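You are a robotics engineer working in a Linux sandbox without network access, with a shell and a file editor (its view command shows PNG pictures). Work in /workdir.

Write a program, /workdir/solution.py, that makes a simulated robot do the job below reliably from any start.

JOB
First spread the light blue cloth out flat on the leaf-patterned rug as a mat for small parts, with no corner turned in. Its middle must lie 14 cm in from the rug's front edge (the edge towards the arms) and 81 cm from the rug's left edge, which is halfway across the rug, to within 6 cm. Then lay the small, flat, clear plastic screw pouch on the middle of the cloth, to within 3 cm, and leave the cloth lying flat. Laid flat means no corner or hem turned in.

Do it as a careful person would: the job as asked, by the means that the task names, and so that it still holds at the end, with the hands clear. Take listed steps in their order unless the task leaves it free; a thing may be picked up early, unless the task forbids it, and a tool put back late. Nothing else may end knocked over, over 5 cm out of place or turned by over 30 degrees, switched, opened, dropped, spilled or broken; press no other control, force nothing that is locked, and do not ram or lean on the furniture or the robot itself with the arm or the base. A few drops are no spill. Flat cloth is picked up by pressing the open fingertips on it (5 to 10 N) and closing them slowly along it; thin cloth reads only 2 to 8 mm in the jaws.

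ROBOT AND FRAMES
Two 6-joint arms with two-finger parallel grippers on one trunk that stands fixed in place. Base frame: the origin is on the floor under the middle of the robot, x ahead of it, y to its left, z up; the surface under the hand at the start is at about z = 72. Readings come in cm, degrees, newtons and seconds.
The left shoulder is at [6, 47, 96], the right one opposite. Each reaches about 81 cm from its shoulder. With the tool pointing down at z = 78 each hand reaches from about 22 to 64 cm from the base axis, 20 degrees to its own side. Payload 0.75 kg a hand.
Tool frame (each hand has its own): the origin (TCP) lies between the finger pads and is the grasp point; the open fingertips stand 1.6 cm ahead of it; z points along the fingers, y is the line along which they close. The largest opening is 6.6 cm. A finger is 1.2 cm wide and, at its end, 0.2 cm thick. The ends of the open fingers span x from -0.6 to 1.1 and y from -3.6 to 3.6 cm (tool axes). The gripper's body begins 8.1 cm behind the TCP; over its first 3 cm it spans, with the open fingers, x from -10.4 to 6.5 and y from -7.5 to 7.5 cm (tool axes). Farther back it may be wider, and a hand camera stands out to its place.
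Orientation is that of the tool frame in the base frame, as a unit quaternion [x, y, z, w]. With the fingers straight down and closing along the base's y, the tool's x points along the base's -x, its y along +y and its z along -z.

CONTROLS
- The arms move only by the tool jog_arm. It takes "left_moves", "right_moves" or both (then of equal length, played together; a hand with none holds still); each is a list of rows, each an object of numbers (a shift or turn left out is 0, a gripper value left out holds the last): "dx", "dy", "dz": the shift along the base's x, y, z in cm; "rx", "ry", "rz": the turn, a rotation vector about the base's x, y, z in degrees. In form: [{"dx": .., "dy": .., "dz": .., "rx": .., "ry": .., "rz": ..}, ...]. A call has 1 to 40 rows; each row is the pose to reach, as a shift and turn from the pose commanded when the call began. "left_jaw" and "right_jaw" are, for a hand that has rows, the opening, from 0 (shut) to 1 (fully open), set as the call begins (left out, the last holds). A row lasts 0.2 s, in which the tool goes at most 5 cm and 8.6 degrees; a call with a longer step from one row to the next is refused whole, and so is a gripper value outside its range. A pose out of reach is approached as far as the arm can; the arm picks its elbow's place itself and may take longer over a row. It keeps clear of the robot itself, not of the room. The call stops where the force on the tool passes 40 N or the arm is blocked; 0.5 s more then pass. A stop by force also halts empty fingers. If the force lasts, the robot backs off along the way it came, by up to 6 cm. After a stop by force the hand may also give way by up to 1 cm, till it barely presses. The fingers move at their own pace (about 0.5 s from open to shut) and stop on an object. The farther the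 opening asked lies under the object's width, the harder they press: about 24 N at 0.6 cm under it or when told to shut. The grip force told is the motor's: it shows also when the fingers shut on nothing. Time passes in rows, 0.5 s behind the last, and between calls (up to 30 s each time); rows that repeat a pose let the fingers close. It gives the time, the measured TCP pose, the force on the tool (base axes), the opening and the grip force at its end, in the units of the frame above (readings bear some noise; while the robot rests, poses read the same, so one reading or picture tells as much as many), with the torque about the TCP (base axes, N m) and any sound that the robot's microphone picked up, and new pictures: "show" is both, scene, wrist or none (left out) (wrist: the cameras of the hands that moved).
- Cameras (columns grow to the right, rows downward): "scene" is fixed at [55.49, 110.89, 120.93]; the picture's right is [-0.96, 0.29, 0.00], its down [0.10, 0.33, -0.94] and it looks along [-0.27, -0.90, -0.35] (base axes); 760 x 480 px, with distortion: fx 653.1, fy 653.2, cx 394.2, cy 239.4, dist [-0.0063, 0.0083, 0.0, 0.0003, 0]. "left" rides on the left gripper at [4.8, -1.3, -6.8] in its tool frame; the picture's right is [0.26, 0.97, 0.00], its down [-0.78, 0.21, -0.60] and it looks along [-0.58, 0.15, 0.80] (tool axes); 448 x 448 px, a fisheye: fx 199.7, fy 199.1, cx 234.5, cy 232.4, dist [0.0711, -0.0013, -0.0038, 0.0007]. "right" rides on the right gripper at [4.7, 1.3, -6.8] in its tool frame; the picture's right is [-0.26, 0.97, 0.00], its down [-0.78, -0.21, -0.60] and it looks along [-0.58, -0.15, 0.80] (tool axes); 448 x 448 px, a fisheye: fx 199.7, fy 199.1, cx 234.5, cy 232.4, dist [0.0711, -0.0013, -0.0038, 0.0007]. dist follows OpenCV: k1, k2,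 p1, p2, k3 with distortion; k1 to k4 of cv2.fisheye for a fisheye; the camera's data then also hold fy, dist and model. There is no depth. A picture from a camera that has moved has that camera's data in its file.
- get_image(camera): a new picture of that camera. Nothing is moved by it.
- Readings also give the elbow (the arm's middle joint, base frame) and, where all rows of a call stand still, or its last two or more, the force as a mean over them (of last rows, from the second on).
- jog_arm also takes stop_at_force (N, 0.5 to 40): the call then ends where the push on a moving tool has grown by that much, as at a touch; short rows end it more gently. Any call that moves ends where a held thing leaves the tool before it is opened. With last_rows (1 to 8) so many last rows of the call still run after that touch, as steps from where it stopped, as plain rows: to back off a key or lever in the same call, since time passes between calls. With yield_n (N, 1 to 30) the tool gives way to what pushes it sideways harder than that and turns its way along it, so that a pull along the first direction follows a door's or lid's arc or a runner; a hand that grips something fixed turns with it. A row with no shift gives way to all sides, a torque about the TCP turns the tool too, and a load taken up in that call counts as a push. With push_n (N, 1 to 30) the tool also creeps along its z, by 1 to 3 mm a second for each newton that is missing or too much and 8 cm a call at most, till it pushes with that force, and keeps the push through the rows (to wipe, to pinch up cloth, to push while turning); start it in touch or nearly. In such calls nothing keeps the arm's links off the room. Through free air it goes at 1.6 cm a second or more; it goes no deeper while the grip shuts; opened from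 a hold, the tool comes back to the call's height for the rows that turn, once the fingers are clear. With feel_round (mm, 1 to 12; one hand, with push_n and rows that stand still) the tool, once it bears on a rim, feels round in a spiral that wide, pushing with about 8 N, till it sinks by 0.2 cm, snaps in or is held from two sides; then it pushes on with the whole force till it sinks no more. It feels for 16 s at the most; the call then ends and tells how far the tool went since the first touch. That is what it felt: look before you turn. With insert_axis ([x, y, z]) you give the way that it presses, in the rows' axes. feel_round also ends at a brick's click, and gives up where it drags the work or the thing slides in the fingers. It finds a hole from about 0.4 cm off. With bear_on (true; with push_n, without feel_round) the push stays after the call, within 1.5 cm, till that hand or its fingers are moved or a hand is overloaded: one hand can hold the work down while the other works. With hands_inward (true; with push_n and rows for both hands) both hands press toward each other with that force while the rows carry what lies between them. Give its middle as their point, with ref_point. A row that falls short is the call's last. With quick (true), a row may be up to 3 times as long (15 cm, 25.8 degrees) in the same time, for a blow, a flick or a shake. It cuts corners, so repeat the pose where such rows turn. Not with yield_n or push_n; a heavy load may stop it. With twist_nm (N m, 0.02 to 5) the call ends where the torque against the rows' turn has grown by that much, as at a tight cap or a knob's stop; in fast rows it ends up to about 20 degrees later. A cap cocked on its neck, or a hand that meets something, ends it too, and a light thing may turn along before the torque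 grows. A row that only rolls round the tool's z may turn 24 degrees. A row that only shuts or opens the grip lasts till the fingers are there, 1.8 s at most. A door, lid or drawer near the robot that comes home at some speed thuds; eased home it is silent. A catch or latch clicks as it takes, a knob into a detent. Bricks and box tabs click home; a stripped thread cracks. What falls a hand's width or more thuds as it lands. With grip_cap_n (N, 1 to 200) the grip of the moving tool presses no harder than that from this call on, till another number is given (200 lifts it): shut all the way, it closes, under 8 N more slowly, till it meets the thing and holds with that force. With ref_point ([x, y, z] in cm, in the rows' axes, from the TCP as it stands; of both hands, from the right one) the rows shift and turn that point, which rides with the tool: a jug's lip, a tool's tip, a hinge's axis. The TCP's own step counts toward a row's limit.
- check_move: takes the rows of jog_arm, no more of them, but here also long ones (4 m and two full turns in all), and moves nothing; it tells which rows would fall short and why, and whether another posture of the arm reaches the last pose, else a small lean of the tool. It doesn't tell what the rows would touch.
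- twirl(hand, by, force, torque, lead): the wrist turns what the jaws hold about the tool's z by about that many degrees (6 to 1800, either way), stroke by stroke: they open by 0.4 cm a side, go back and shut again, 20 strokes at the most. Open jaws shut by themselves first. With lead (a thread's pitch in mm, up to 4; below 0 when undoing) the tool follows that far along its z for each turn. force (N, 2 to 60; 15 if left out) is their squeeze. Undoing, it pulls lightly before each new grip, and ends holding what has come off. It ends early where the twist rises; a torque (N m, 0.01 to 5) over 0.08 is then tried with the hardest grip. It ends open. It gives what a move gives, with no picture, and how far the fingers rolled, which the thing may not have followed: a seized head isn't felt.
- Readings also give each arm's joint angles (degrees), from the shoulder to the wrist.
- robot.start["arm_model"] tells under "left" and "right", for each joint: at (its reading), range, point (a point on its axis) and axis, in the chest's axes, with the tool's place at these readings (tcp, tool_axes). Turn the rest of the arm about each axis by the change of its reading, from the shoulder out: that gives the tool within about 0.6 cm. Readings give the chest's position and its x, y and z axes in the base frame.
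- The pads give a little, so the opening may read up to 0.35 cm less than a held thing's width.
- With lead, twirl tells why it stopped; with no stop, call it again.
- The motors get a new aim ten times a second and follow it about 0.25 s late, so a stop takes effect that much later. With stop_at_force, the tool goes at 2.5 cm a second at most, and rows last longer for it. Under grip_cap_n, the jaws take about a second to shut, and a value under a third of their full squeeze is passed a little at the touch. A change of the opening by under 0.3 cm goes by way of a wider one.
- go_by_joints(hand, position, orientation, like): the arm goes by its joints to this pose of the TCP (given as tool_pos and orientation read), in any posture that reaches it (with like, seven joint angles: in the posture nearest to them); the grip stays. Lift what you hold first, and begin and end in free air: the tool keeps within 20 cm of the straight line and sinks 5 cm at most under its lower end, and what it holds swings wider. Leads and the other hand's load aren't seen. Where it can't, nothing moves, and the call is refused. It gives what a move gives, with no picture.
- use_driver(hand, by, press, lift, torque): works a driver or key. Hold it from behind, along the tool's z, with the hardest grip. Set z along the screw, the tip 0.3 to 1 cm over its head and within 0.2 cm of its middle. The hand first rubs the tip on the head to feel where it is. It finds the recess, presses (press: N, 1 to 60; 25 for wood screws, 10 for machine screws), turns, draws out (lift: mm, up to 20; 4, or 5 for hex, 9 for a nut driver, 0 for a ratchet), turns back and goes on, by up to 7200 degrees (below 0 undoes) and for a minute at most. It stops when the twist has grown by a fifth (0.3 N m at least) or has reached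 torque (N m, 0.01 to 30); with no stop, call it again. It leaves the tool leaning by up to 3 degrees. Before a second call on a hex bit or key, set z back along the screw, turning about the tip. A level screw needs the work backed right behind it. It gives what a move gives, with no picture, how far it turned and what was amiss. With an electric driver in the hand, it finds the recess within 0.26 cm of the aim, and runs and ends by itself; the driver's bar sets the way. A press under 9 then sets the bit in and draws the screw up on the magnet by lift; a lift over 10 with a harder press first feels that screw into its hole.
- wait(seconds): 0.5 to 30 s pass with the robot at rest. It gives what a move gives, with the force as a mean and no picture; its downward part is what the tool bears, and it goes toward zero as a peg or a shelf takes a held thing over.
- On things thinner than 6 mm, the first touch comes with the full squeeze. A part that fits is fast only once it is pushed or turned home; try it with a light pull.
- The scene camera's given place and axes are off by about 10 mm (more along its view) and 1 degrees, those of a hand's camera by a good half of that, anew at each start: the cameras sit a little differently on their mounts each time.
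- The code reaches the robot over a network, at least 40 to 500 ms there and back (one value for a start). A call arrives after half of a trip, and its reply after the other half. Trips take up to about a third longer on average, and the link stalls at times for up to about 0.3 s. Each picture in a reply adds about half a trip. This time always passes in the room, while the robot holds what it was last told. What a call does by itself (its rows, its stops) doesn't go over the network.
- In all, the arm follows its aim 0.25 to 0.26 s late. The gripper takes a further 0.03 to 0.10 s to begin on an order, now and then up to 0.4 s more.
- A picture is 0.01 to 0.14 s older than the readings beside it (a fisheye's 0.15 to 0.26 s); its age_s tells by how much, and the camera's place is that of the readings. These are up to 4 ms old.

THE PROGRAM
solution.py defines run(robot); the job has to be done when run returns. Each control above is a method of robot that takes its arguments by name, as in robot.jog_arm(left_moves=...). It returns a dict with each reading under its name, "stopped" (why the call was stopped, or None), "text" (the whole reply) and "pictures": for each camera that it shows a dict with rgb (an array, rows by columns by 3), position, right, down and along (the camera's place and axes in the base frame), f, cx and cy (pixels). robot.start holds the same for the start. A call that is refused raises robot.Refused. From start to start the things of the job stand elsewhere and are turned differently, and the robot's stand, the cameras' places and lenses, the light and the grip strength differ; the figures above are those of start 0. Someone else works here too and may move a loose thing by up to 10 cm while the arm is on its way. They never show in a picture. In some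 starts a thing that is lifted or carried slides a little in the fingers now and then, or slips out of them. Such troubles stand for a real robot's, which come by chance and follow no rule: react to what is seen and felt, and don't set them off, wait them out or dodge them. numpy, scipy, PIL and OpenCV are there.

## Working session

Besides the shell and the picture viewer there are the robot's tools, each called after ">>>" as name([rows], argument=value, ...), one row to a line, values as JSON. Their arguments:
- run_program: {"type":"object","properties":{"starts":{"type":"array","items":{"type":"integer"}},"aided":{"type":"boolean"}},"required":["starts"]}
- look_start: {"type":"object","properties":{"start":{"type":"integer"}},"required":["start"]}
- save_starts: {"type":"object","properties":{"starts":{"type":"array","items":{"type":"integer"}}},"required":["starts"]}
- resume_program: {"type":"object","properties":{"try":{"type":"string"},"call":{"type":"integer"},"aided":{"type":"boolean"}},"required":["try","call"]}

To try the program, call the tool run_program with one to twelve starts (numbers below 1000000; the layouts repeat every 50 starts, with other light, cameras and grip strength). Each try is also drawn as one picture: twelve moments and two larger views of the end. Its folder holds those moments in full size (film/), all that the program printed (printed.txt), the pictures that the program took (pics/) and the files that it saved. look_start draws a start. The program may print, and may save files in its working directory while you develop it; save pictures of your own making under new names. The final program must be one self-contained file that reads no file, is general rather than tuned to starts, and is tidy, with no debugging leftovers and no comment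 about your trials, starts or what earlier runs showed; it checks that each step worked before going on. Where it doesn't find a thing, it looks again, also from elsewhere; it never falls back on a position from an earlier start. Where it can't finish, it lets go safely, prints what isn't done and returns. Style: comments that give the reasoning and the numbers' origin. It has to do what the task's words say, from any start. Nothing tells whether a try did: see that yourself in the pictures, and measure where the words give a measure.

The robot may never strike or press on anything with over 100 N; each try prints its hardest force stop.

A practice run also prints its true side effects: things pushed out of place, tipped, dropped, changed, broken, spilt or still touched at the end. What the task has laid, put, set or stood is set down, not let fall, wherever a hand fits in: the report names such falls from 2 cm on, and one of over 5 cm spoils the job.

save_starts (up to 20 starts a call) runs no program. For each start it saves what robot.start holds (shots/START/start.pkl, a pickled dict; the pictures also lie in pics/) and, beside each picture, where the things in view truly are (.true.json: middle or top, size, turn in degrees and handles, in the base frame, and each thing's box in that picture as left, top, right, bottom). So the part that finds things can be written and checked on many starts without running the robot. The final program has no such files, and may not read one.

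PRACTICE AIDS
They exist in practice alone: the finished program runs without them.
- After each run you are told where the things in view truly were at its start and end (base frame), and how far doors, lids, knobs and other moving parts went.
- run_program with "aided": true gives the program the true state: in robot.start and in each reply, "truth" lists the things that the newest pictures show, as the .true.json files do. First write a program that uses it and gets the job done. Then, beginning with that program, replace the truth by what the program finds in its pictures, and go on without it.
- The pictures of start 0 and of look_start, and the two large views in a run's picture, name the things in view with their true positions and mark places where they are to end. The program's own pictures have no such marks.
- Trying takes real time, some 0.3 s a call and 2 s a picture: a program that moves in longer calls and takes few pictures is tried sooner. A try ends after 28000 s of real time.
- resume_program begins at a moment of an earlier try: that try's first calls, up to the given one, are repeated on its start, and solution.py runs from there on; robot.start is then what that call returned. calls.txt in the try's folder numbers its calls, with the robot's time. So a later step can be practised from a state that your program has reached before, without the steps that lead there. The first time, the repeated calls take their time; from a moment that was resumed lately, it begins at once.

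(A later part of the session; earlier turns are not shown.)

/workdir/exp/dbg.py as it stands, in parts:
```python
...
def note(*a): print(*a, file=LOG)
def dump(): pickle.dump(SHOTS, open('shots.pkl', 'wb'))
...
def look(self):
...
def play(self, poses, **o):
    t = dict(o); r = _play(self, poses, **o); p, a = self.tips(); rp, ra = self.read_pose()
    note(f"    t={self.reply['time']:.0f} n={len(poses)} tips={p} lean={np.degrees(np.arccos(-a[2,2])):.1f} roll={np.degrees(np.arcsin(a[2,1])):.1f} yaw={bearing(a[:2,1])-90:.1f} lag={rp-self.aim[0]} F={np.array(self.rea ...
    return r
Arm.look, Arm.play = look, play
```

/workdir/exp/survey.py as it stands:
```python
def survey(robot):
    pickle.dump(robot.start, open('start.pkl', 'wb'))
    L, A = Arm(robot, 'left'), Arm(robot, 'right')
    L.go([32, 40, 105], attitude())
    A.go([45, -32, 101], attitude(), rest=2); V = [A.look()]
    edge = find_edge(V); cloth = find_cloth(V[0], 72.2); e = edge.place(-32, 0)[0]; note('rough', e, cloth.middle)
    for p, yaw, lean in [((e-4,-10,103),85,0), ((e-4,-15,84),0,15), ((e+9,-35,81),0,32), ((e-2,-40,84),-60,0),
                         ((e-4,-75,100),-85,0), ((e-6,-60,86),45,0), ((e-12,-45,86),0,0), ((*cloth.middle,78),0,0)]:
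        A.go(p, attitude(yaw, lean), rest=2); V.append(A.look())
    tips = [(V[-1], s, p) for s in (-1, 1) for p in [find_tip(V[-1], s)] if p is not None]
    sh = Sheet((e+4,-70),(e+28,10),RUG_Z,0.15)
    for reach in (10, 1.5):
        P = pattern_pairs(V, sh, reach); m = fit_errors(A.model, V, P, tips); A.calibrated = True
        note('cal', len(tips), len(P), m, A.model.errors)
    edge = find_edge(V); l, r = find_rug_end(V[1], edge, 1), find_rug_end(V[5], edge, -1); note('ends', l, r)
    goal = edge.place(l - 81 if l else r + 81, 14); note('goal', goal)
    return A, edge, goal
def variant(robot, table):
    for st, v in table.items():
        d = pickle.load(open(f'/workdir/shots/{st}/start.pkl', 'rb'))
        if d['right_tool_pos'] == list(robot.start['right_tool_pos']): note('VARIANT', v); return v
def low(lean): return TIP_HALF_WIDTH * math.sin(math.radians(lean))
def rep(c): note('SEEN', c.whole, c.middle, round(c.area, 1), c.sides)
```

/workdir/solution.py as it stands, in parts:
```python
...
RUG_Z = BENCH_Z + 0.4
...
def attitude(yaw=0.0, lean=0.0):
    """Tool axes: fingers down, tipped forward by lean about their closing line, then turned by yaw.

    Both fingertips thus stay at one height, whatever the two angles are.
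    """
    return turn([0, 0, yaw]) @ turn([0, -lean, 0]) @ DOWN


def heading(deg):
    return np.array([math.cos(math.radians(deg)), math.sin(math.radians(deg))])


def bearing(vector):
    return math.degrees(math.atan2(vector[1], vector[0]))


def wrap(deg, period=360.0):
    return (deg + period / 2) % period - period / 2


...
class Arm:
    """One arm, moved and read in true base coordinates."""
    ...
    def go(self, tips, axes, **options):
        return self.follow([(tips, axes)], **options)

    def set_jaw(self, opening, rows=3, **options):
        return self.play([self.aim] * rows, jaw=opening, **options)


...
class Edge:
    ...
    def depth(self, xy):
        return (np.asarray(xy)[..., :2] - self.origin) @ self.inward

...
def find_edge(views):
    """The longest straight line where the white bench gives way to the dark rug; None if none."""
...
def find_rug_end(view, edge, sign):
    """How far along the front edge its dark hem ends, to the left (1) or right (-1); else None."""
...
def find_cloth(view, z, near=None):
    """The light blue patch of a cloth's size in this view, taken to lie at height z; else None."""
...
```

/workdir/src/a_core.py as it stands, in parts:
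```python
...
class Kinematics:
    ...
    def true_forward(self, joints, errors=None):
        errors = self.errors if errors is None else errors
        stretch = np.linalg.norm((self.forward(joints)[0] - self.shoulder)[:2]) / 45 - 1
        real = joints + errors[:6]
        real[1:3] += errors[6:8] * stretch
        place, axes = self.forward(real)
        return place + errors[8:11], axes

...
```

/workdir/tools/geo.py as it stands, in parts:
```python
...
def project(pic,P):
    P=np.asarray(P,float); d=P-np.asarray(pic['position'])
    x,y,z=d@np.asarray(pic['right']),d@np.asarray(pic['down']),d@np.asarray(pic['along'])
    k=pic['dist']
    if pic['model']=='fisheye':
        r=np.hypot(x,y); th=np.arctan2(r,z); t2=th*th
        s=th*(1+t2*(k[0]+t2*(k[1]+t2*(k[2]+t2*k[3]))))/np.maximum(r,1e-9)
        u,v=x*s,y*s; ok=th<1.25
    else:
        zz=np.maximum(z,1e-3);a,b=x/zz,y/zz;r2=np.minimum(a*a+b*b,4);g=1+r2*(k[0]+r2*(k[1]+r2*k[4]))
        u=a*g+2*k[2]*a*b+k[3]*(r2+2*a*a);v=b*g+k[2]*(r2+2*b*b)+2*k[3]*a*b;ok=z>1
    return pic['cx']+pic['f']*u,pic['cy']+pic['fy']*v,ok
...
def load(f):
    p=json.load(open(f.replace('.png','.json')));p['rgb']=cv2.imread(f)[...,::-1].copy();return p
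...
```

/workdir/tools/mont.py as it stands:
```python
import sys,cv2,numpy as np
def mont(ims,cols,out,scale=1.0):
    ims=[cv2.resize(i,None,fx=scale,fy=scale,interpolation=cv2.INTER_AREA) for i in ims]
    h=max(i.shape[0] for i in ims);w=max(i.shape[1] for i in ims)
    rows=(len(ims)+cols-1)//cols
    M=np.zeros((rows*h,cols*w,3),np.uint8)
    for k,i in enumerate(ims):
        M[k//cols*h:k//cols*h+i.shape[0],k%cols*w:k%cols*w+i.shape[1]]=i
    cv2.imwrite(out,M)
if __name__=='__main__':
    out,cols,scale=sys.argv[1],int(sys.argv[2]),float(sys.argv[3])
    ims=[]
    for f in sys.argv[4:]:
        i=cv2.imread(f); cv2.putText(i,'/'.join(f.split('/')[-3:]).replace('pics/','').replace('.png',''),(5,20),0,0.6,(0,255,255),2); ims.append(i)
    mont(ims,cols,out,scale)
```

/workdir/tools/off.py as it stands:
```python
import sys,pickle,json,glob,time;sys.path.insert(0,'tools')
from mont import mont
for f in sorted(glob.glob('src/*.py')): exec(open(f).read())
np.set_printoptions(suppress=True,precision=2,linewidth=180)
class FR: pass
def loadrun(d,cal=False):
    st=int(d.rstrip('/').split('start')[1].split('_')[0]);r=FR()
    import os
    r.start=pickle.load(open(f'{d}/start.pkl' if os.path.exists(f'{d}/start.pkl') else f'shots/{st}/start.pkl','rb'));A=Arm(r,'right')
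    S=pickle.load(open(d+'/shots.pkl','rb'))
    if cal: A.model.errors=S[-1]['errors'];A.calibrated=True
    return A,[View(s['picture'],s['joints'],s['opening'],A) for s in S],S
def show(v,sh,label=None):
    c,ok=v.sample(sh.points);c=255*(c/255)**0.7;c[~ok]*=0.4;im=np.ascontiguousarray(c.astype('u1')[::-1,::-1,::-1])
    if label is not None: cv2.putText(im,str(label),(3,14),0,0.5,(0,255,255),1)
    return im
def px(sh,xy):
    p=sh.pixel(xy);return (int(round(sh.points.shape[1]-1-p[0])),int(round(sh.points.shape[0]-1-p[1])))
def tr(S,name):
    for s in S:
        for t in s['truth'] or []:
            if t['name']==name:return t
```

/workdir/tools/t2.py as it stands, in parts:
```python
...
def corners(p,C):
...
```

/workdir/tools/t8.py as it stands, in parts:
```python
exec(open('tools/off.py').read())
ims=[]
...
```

View /workdir/view/a.png

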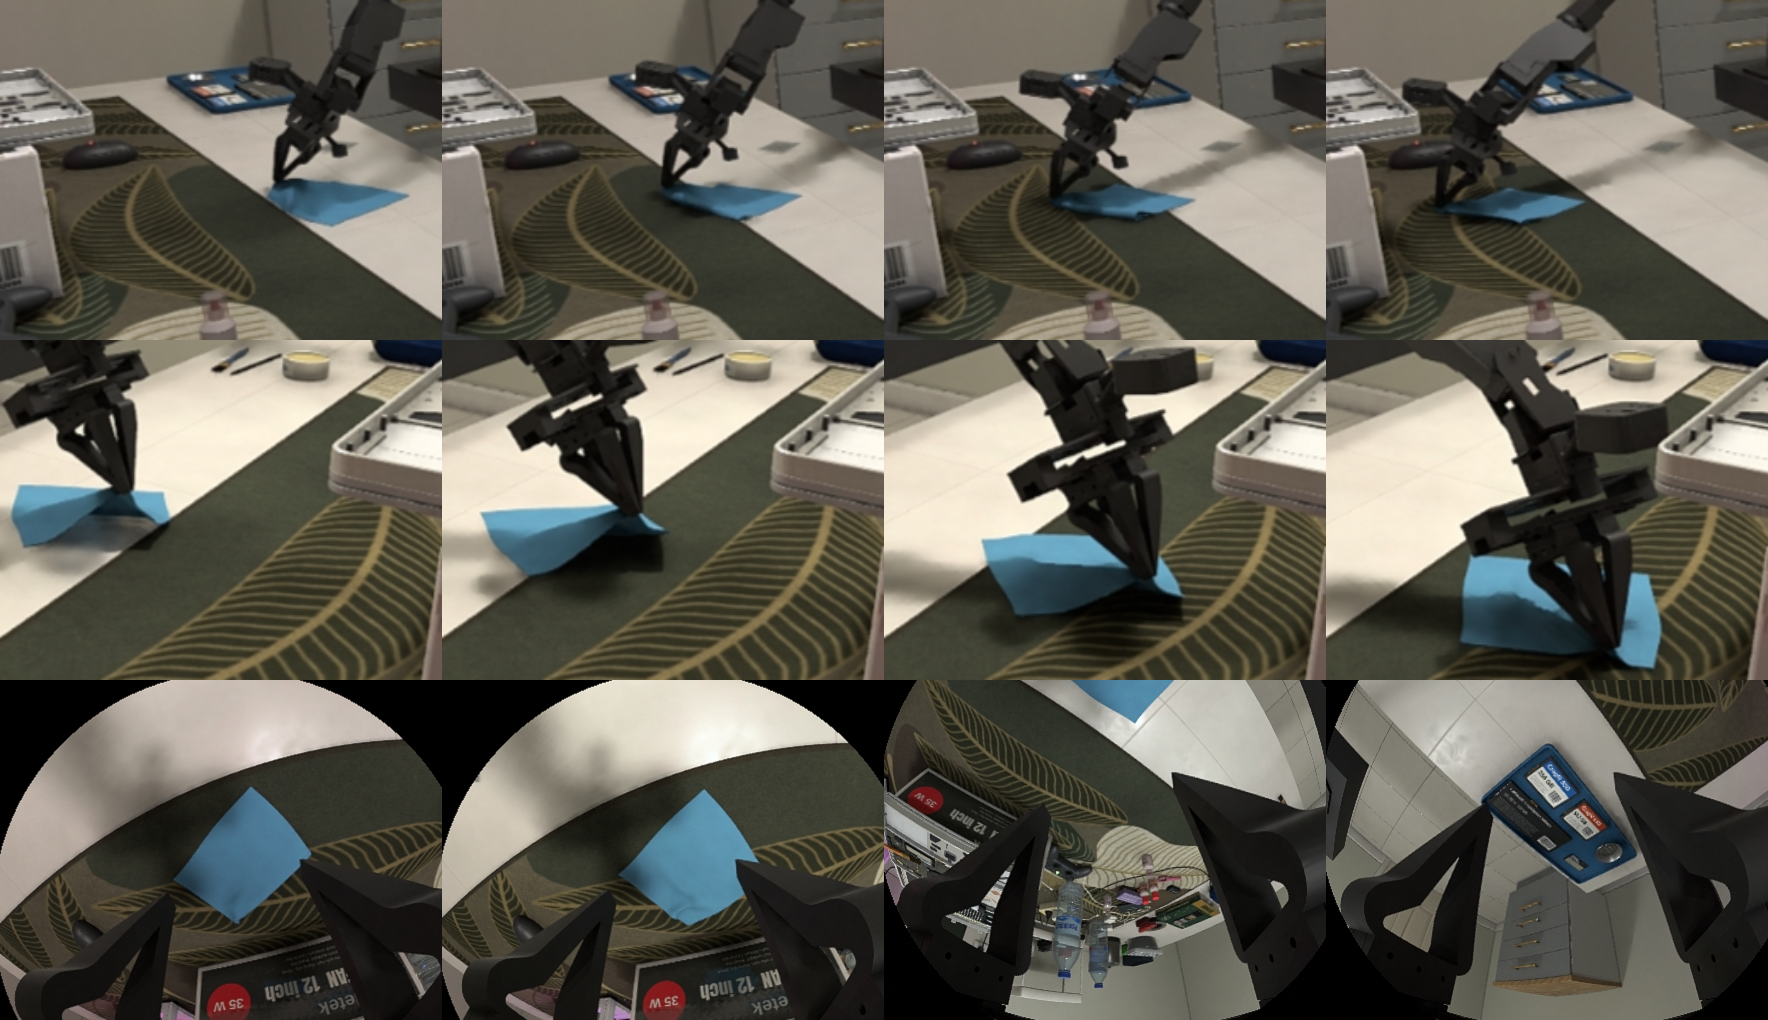

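```bash
cd /workdir; grep -E "t=" runs/008_start2/log.txt | sed -n 2,16p | cut -c1-330; grep -E "t=47" runs/008_start33/log.txt | cut -c130-; head -30 runs/008_start2/calls.txt | cut -c1-200 | tail -8
```

```text
    t=6 n=4 tips=[ 44.76 -31.98 101.13] lean=0.4 roll=0.2 yaw=0.1 lag=[-0.25  0.01  0.13] F=[-15.7  -5.6  -7.4] w=6.62  
    t=10 n=13 tips=[ 46.09 -12.01 102.89] lean=0.9 roll=0.9 yaw=77.3 lag=[-0.07 -2.03 -0.11] F=[-6.4 -7.2 -1.4] w=6.62  
    t=14 n=13 tips=[ 45.81 -17.21  83.64] lean=14.9 roll=1.6 yaw=-6.8 lag=[-0.41 -2.23 -0.36] F=[8.4 6.4 2.6] w=6.62  
    t=17 n=10 tips=[ 58.53 -37.04  80.72] lean=32.2 roll=3.9 yaw=-5.8 lag=[-0.69 -2.08 -0.28] F=[-6.4  0.8  5.2] w=6.62  
    t=20 n=11 tips=[ 47.22 -42.08  82.5 ] lean=2.2 roll=-2.2 yaw=-66.7 lag=[-0.98 -2.06 -1.5 ] F=[ -1.4   0.5 -10. ] w=6.62  
    t=25 n=15 tips=[ 45.78 -76.65  99.74] lean=0.5 roll=-0.2 yaw=-91.9 lag=[-0.46 -1.64 -0.26] F=[-19.5  15.7  -9.2] w=6.62  
    t=30 n=19 tips=[ 43.5  -61.89  84.82] lean=2.4 roll=2.4 yaw=37.3 lag=[-0.65 -1.97 -1.18] F=[14.7 -6.4 -2.8] w=6.62  
    t=33 n=8 tips=[ 37.63 -47.01  85.48] lean=1.1 roll=0.2 yaw=-7.5 lag=[-0.56 -2.05 -0.52] F=[15.3 -1.4 -2.5] w=6.62  
    t=36 n=9 tips=[ 37.15 -29.1   78.07] lean=0.3 roll=-0.2 yaw=-7.5 lag=[-0.59 -2.33  0.07] F=[-10.1  -6.8   4.3] w=6.62  
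    t=44 n=6 tips=[ 38.09 -24.53  86.56] lean=1.4 roll=-1.0 yaw=-7.5 lag=[-0.69 -2.38 -1.45] F=[ 0.  -1.4 -9. ] w=6.62  
    t=47 n=7 tips=[ 41.74 -28.44  75.42] lean=38.7 roll=5.2 yaw=-25.1 lag=[-0.06 -1.99  0.39] F=[4.  2.1 5.2] w=3.0 {'jaw': 3.0} 
    t=50 n=10 tips=[ 41.26 -28.83  72.44] lean=39.4 roll=4.2 yaw=-25.3 lag=[-0.53 -2.31  0.86] F=[-20.  -10.9  29.6] w=3.13  
    t=51 n=2 tips=[ 41.27 -28.88  72.47] lean=39.7 roll=4.1 yaw=-25.4 lag=[0. 0. 0.] F=[-1.   1.5 -0.1] w=2.63 {'jaw': np.float64(2.0)} stopped in row 1 (right hand): the force on the tool passed its limit at 41 N (the readings are from after the stop); the commanded pose is now the measured one
    t=53 n=2 tips=[ 41.29 -28.88  72.48] lean=39.8 roll=4.1 yaw=-25.4 lag=[0.02 0.01 0.01] F=[0.9 1.2 0.8] w=0.97 {'jaw': np.float64(1.0)} 
    t=59 n=2 tips=[ 41.29 -28.88  72.48] lean=39.8 roll=4.2 yaw=-25.3 lag=[0.02 0.   0.01] F=[1.2 1.  0.3] w=0.21 {'jaw': np.float64(0.0)} 
(2.0)} stopped in row 2 (right hand): the held thing left the tool; the commanded pose is now the measured one
23 47.3 s jog_arm
24 50.1 s jog_arm
25 51.2 s jog_arm
26 53.0 s jog_arm
27 59.0 s jog_arm
28 59.3 s get_image
29 62.7 s jog_arm
30 65.5 s jog_arm
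```

```bash
cd /workdir; cat > tools/t9.py <<'E'
exec(open('tools/off.py').read())
import geo
A,V,S=loadrun('runs/008_start33',1)
f=sorted(glob.glob('runs/008_start33/pics/*scene.png'))[-1];p=geo.load(f)
s=S[-3];A.model.errors[0]=-2.0;t,R=A.model.true_forward(s['joints']);print(t,p['position'])
u0,v0,_=geo.project(p,t+R@[0,0,-6]);Z=5
im=cv2.resize(cv2.getRectSubPix((255*(p['rgb'][...,::-1]/255)**.55).astype('u1'),(220,170),(float(u0),float(v0))),None,fx=Z,fy=Z,interpolation=cv2.INTER_CUBIC)
def dot(P,c,txt=None):
    u,v,_=geo.project(p,P);q=(int((u-u0+110)*Z),int((v-v0+85)*Z));cv2.circle(im,q,3,c,-1)
    if txt:cv2.putText(im,txt,(q[0]+3,q[1]-3),0,0.35,c,1)
for x in(-12,-10,-8,-4,0,4,6):
    for z in(-8,-10,-12,-14,-16):dot(t+R@[x,0,z],(0,255,255),f'{x},{z}' if x in(-12,6) else None)
dot(t+R@[0.25,0,1.6],(0,0,255))
for y in(-15.1,-31,-47.7):
    for z in(89.9,92.3):dot([73.05-(y+31.4)*0.035,y,z],(255,0,255))
cv2.imwrite('view/a.png',im)
E
python3 tools/t9.py
```

```text
[ 68.25 -38.14  75.07] [90.09, 100.41, 118.56]
```

View /workdir/view/a.png

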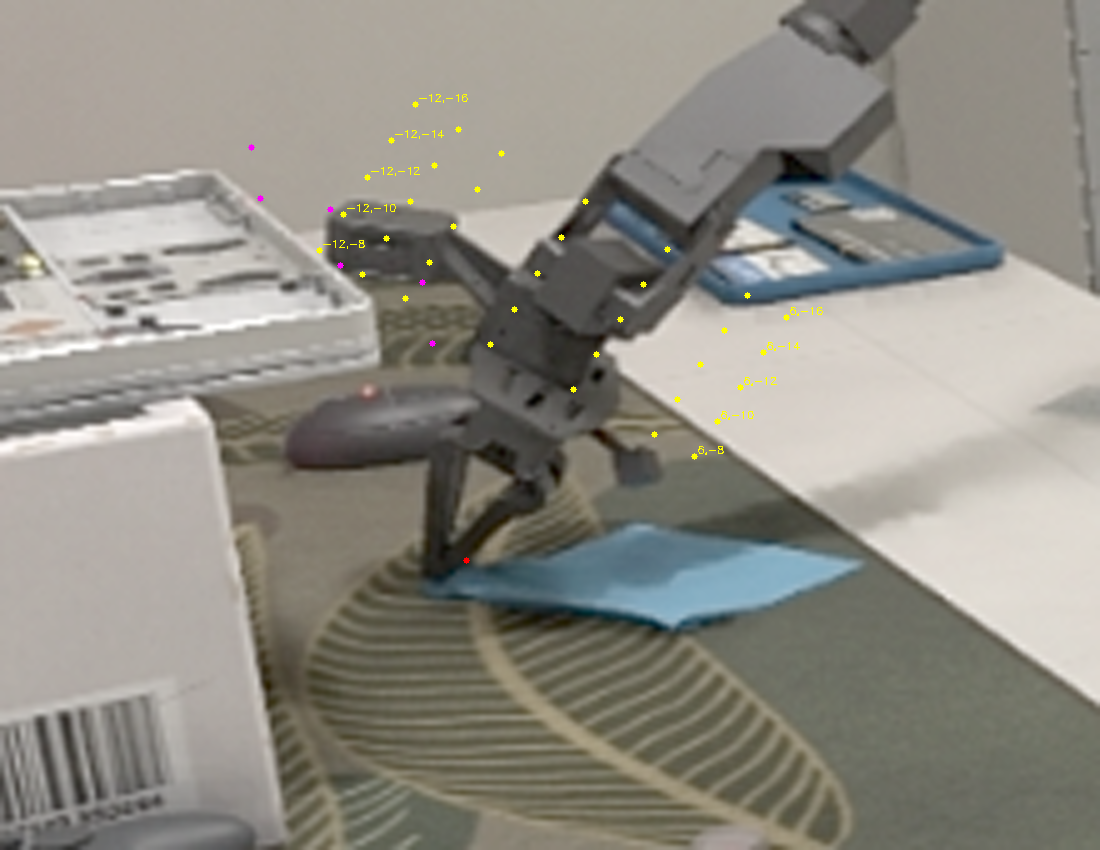

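```bash
cd /workdir; python3 - <<'E'
s=open('exp/dbg.py').read()
s=s.replace("    return r\nArm.look","""    extra = [l for l in self.reply['text'].split('\\n') if not l.startswith(('left_', 'right_', 'time', 'chest', 'right joints', 'left joints', 'stopped', 'pictures'))]
    if extra: note('    TEXT', extra)
    return r
Arm.look""")
open('exp/dbg.py','w').write(s)
s=open('exp/survey.py').read()
s=s.replace("    edge = find_edge(V); l, r = find_rug_end(V[1], edge, 1), find_rug_end(V[5], edge, -1); note('ends', l, r)","""    edge = find_edge(V); l, r = find_rug_end(V[1], edge, 1), find_rug_end(V[5], edge, -1); note('ends', l, r)
    if l is None and r is None: l = 50""")
open('exp/survey.py','w').write(s)
E
cat > exp/e6.py <<'E'
def trail(points, theta, arm_):
    for a, b in zip(points, points[1:]):
        psi = bearing(b - a); phi = math.radians(wrap(theta - psi))
        theta = psi + math.degrees(2 * math.atan(math.tan(phi / 2) * math.exp(-np.linalg.norm(b - a) / 12)))
    return points[-1] - arm_ * heading(theta), theta
def run(robot):
    gap, inset, lift, via, press = variant(robot, {33: (2.5, 2.5, 4.0, 0, 0.3), 13: (2.5, 2.5, 4.0, 1, 0.3), 2: (2.5, 2.5, 5.5, 0, -0.5), 24: (2.5, 2.5, 5.5, 1, -0.5)})
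    A, edge, goal = survey(robot)
    c = find_cloth(A.look(), 72.2)
    A.go((*(c.middle + [5, 0]), 88), attitude(), rest=2); c = find_cloth(A.look(), 72.2); rep(c)
    k = np.argmax(c.corners @ heading(-45)); d = c.corners[k] - c.middle; arm_ = np.linalg.norm(d) - inset; diag = bearing(d)
    lean = 38; p = c.middle + heading(diag) * (arm_ + 0.4); R = attitude(diag + 10, lean)
    A.go((*p, 75), R, jaw=gap); z = 72.0 + low(lean)
    A.go((*p, z - 0.5), R, step=0.5, rest=2)
    for j in (1.5, 0.7, 0): A.set_jaw(j, 2)
    A.look()
    A.go((*(p + 0.5 * heading(diag)), z + 2), R, step=0.5)
    q = goal + heading(-30) * arm_; z2 = RUG_Z + 0.2 + low(lean)
    for _ in range(5):
        pts = [p, p + [4, 0], p + [13, -0.5], (p + [13, -0.5] + q) / 2 + [1, 0.7], q] if via else [p + (q - p) * f for f in (0, .15, .5, .75, 1)]
        m, th = trail(pts, diag, arm_); q = q + goal - [1.3, 0] - m
    note('plan', q, th, edge.depth(q)); q = pts[-1]; R2 = attitude(-22, lean)
    yaws = [0, -22, -10, -15, -22] if via else [0, -28, -25, -22, -22]
    for w, y, l in list(zip(pts, yaws, [lift, lift, lift, lift * 0.7, 1.2]))[1:]:
        A.go((*w, z2 + l), attitude(y, lean), step=0.8); A.look()
    robot.get_image(camera='scene')
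    q = q + 0.3 * heading(th)
    A.go((*q, z2 - press), R2, step=0.4, rest=2); A.look()
    for j in (1.4, gap + 0.3): A.set_jaw(j, 2)
    A.look()
    for f, h in ((0.3, 0.4), (0.6, 1.0), (0.7, 1.7), (0.5, 2.6)):
        A.go((*(q + f * heading(0)), z2 + h), R2, step=0.5); A.look()
    A.go((*(q - [8, 0]), z2 + 7), R2, step=1.0)
    A.go((goal[0] - 5, goal[1], 90), attitude(0, 20), jaw=6.6, rest=2)
    rep(find_cloth(A.look(), 72.6))
    dump()
E
cat src/*.py exp/dbg.py exp/survey.py exp/e6.py > solution.py
```

```text
(no output)
```

>>> run_program(starts=[33,13,2,24], aided=true)

```text
start 33: the program ran to its end; ended at 81 s after 54 calls; force stops 0; side effects: none; picture: runs/009_start33/film.png
truly, at the start (base frame, cm): microfibre cloth middle [37.2, -23.2, 72.1]; rug front top [61.0, -22.0, 72.4], turned -90.0 degrees; screw bag middle [31.5, -51.9, 72.2], turned -146.0 degrees; dropper cap middle [69.3, 13.8, 78.9], turned 0.0 degrees; alcohol pad middle [39.0, 35.0, 73.4], turned -90.0 degrees; computer mouse middle [65.4, -65.9, 74.1], turned -94.0 degrees; oil bottle middle [69.3, 13.8, 75.5], turned 0.0 degrees; blue brush middle [27.0, 36.3, 72.3], turned -82.0 degrees; plastic spudger middle [31.0, 36.0, 72.2], turned -94.0 degrees; memory module middle [84.4, -38.5, 91.6], turned -88.0 degrees; laptop lid middle [84.3, -31.3, 89.9], turned to -0.0 degrees (shut 0.0, open 130.0)
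truly, at the end (base frame, cm): microfibre cloth middle [61.0, -36.2, 72.5]; rug front top [61.0, -22.0, 72.4], turned -90.0 degrees; screw bag middle [31.5, -51.9, 72.2], turned -146.0 degrees; memory module middle [84.4, -38.5, 91.6], turned -88.0 degrees; laptop lid middle [84.3, -31.3, 89.9], turned to -0.0 degrees (shut 0.0, open 130.0); laptop middle [84.7, -31.3, 91.3], turned -88.0 degrees; dust brush middle [88.1, -45.5, 92.3], turned 100.0 degrees; computer mouse middle [65.4, -65.9, 74.1], turned -94.0 degrees; cooling fan middle [91.4, -33.2, 91.6], turned -88.0 degrees; alcohol pad middle [39.0, 35.0, 73.4], turned -90.0 degrees; plastic spudger middle [31.0, 36.0, 72.2], turned -94.0 degrees; blue brush middle [27.0, 36.3, 72.3], turned -82.0 degrees; precision screwdriver middle [93.3, -26.8, 92.7], turned 56.0 degrees; fan carton middle [99.0, -30.7, 81.0], turned -87.0 degrees; near controller right stick middle [85.8, -7.0, 76.7], turned to -0.0 degrees (shut -22.0, open 22.0); star pillow middle [56.3, 59.5, 75.5]
truly, parts that move: laptop lid turns from 0 (shut) to 130 (open) degrees: -0 at the start, -0 to -0 on the way, -0 at the end; near controller right stick turns from -22 (shut) to 22 (open) degrees: -0 at the start, -0 to -0 on the way, -0 at the end; near controller left stick turns from -22 (shut) to 22 (open) degrees: -0 at the start, -0 to -0 on the way, -0 at the end

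start 13: the program crashed; ended at 100 s after 54 calls; force stops 1, the hardest at 40 N; side effects: none; picture: runs/009_start13/film.png
truly, at the start (base frame, cm): microfibre cloth middle [42.2, -18.2, 72.1]; rug front top [66.0, -17.0, 72.4], turned -90.0 degrees; screw bag middle [51.0, -58.4, 72.2], turned -171.0 degrees; alcohol pad middle [44.0, 40.0, 73.4], turned -90.0 degrees; blue brush middle [32.0, 41.3, 72.3], turned -82.0 degrees; plastic spudger middle [36.0, 41.0, 72.2], turned -94.0 degrees
truly, at the end (base frame, cm): microfibre cloth middle [42.2, -18.2, 72.1]; rug front top [66.0, -17.0, 72.4], turned -90.0 degrees; screw bag middle [51.0, -58.4, 72.2], turned -171.0 degrees; memory module middle [89.4, -33.6, 91.6], turned -88.0 degrees; laptop lid middle [89.3, -26.4, 89.9], turned to -0.0 degrees (shut 0.0, open 130.0); laptop middle [89.7, -26.4, 91.3], turned -88.0 degrees; dust brush middle [93.1, -40.6, 92.3], turned 100.0 degrees; fan rotor middle [95.9, -28.3, 91.6], turned to -0.0 degrees (shut 0.0, open 360.0); cooling fan middle [96.4, -28.2, 91.6], turned -88.0 degrees; computer mouse middle [70.4, -60.9, 74.1], turned -94.0 degrees; cross bit middle [97.9, -28.9, 92.7], turned 58.0 degrees; blue brush middle [32.0, 41.3, 72.3], turned -82.0 degrees; plastic spudger middle [36.0, 41.0, 72.2], turned -94.0 degrees; alcohol pad middle [44.0, 40.0, 73.4], turned -90.0 degrees; precision screwdriver middle [98.3, -21.8, 92.7], turned 56.0 degrees; fan carton middle [104.0, -25.7, 81.0], turned -87.0 degrees
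truly, parts that move: laptop lid turns from 0 (shut) to 130 (open) degrees: -0 at the start, -0 to -0 on the way, -0 at the end; fan rotor turns from 0 (shut) to 360 (open) degrees: -0 at the start, -0 to -0 on the way, -0 at the end; near controller right stick turns from -22 (shut) to 22 (open) degrees: -0 at the start, -0 to -0 on the way, -0 at the end
Traceback (most recent call last):
  File "solution.py", line 566, in run
    rep(find_cloth(A.look(), 72.6))
    ~~~^^^^^^^^^^^^^^^^^^^^^^^^^^^^
  File "solution.py", line 531, in rep
    def rep(c): note('SEEN', c.whole, c.middle, round(c.area, 1), c.sides)
                             ^^^^^^^
AttributeError: 'NoneType' object has no attribute 'whole'

start 2: the program ran to its end; ended at 92 s after 54 calls; force stops 0; side effects: none; picture: runs/009_start2/film.png
truly, at the start (base frame, cm): microfibre cloth middle [37.2, -23.2, 72.1]; rug front top [61.0, -22.0, 72.4], turned -90.0 degrees; screw bag middle [36.1, -54.9, 72.2], turned -31.0 degrees; blue brush middle [27.0, 36.3, 72.3], turned -82.0 degrees; alcohol pad middle [39.0, 35.0, 73.4], turned -90.0 degrees; plastic spudger middle [31.0, 36.0, 72.2], turned -94.0 degrees; dropper cap middle [69.3, 13.8, 78.9], turned 0.0 degrees
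truly, at the end (base frame, cm): microfibre cloth middle [60.6, -35.5, 72.5]; rug front top [61.0, -22.0, 72.4], turned -90.0 degrees; screw bag middle [36.1, -54.9, 72.2], turned -31.0 degrees; memory module middle [84.4, -38.5, 91.6], turned -88.0 degrees; laptop lid middle [84.3, -31.3, 89.9], turned to -0.0 degrees (shut 0.0, open 130.0); board power button middle [85.3, -44.3, 91.6], slid to -0.0 (shut 0.0, open 0.1); laptop middle [84.7, -31.3, 91.3], turned -88.0 degrees; front fan screw middle [87.4, -31.5, 91.8], turned to -0.0 degrees (shut 0.0, open 1800.0); right fan screw middle [88.5, -36.3, 91.8], turned to -0.0 degrees (shut 0.0, open 1800.0); dust brush middle [88.1, -45.5, 92.3], turned 100.0 degrees; computer mouse middle [65.4, -65.9, 74.1], turned -94.0 degrees; cooling fan middle [91.4, -33.2, 91.6], turned -88.0 degrees; alcohol pad middle [39.0, 35.0, 73.4], turned -90.0 degrees; plastic spudger middle [31.0, 36.0, 72.2], turned -94.0 degrees; blue brush middle [27.0, 36.3, 72.3], turned -82.0 degrees; precision screwdriver middle [93.3, -26.8, 92.7], turned 56.0 degrees
truly, parts that move: laptop lid turns from 0 (shut) to 130 (open) degrees: -0 at the start, -0 to -0 on the way, -0 at the end; board power button slides from 0 (shut) to 1 (open) mm: -0 at the start, -0 to -0 on the way, -0 at the end; front fan screw turns from 0 (shut) to 1800 (open) degrees: -0 at the start, -0 to -0 on the way, -0 at the end; near controller right stick turns from -22 (shut) to 22 (open) degrees: -0 at the start, -0 to -0 on the way, -0 at the end; right fan screw turns from 0 (shut) to 1800 (open) degrees: -0 at the start, -0 to -0 on the way, -0 at the end

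start 24: the program ran to its end; ended at 76 s after 54 calls; force stops 0; side effects: none; picture: runs/009_start24/film.png
truly, at the start (base frame, cm): microfibre cloth middle [32.2, -28.2, 72.1]; rug front top [56.0, -27.0, 72.4], turned -90.0 degrees; screw bag middle [26.6, -50.7, 72.2], turned -86.0 degrees; alcohol pad middle [34.0, 30.0, 73.4], turned -90.0 degrees; blue brush middle [22.0, 31.3, 72.3], turned -82.0 degrees; plastic spudger middle [26.0, 31.0, 72.2], turned -94.0 degrees; dropper cap middle [64.3, 8.8, 78.9], turned 0.0 degrees; oil bottle middle [64.3, 8.8, 75.5], turned 0.0 degrees
truly, at the end (base frame, cm): microfibre cloth middle [57.4, -39.3, 72.6]; rug front top [56.0, -27.0, 72.4], turned -90.0 degrees; screw bag middle [26.6, -50.7, 72.2], turned -86.0 degrees; laptop lid middle [79.3, -36.3, 89.9], turned to -0.0 degrees (shut 0.0, open 130.0); memory module middle [79.4, -43.5, 91.6], turned -88.0 degrees; laptop middle [79.7, -36.3, 91.3], turned -88.0 degrees; dust brush middle [83.1, -50.5, 92.3], turned 100.0 degrees; cooling fan middle [86.4, -38.2, 91.6], turned -88.0 degrees; alcohol pad middle [34.0, 30.0, 73.4], turned -90.0 degrees; computer mouse middle [60.4, -70.9, 74.1], turned -94.0 degrees; precision screwdriver middle [88.3, -31.8, 92.7], turned 56.0 degrees; plastic spudger middle [26.0, 31.0, 72.2], turned -94.0 degrees; blue brush middle [22.0, 31.3, 72.3], turned -82.0 degrees; star pillow middle [51.3, 54.5, 75.5]; near controller right stick middle [80.8, -12.0, 76.7], turned to -0.0 degrees (shut -22.0, open 22.0); fan carton middle [94.0, -35.7, 81.0], turned -87.0 degrees
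truly, parts that move: laptop lid turns from 0 (shut) to 130 (open) degrees: -0 at the start, -0 to -0 on the way, -0 at the end; fan rotor turns from 0 (shut) to 360 (open) degrees: -0 at the start, -0 to -0 on the way, -0 at the end; near controller right stick turns from -22 (shut) to 22 (open) degrees: -0 at the start, -0 to -0 on the way, -0 at the end; near controller left stick turns from -22 (shut) to 22 (open) degrees: -0 at the start, -0 to -0 on the way, -0 at the end
```

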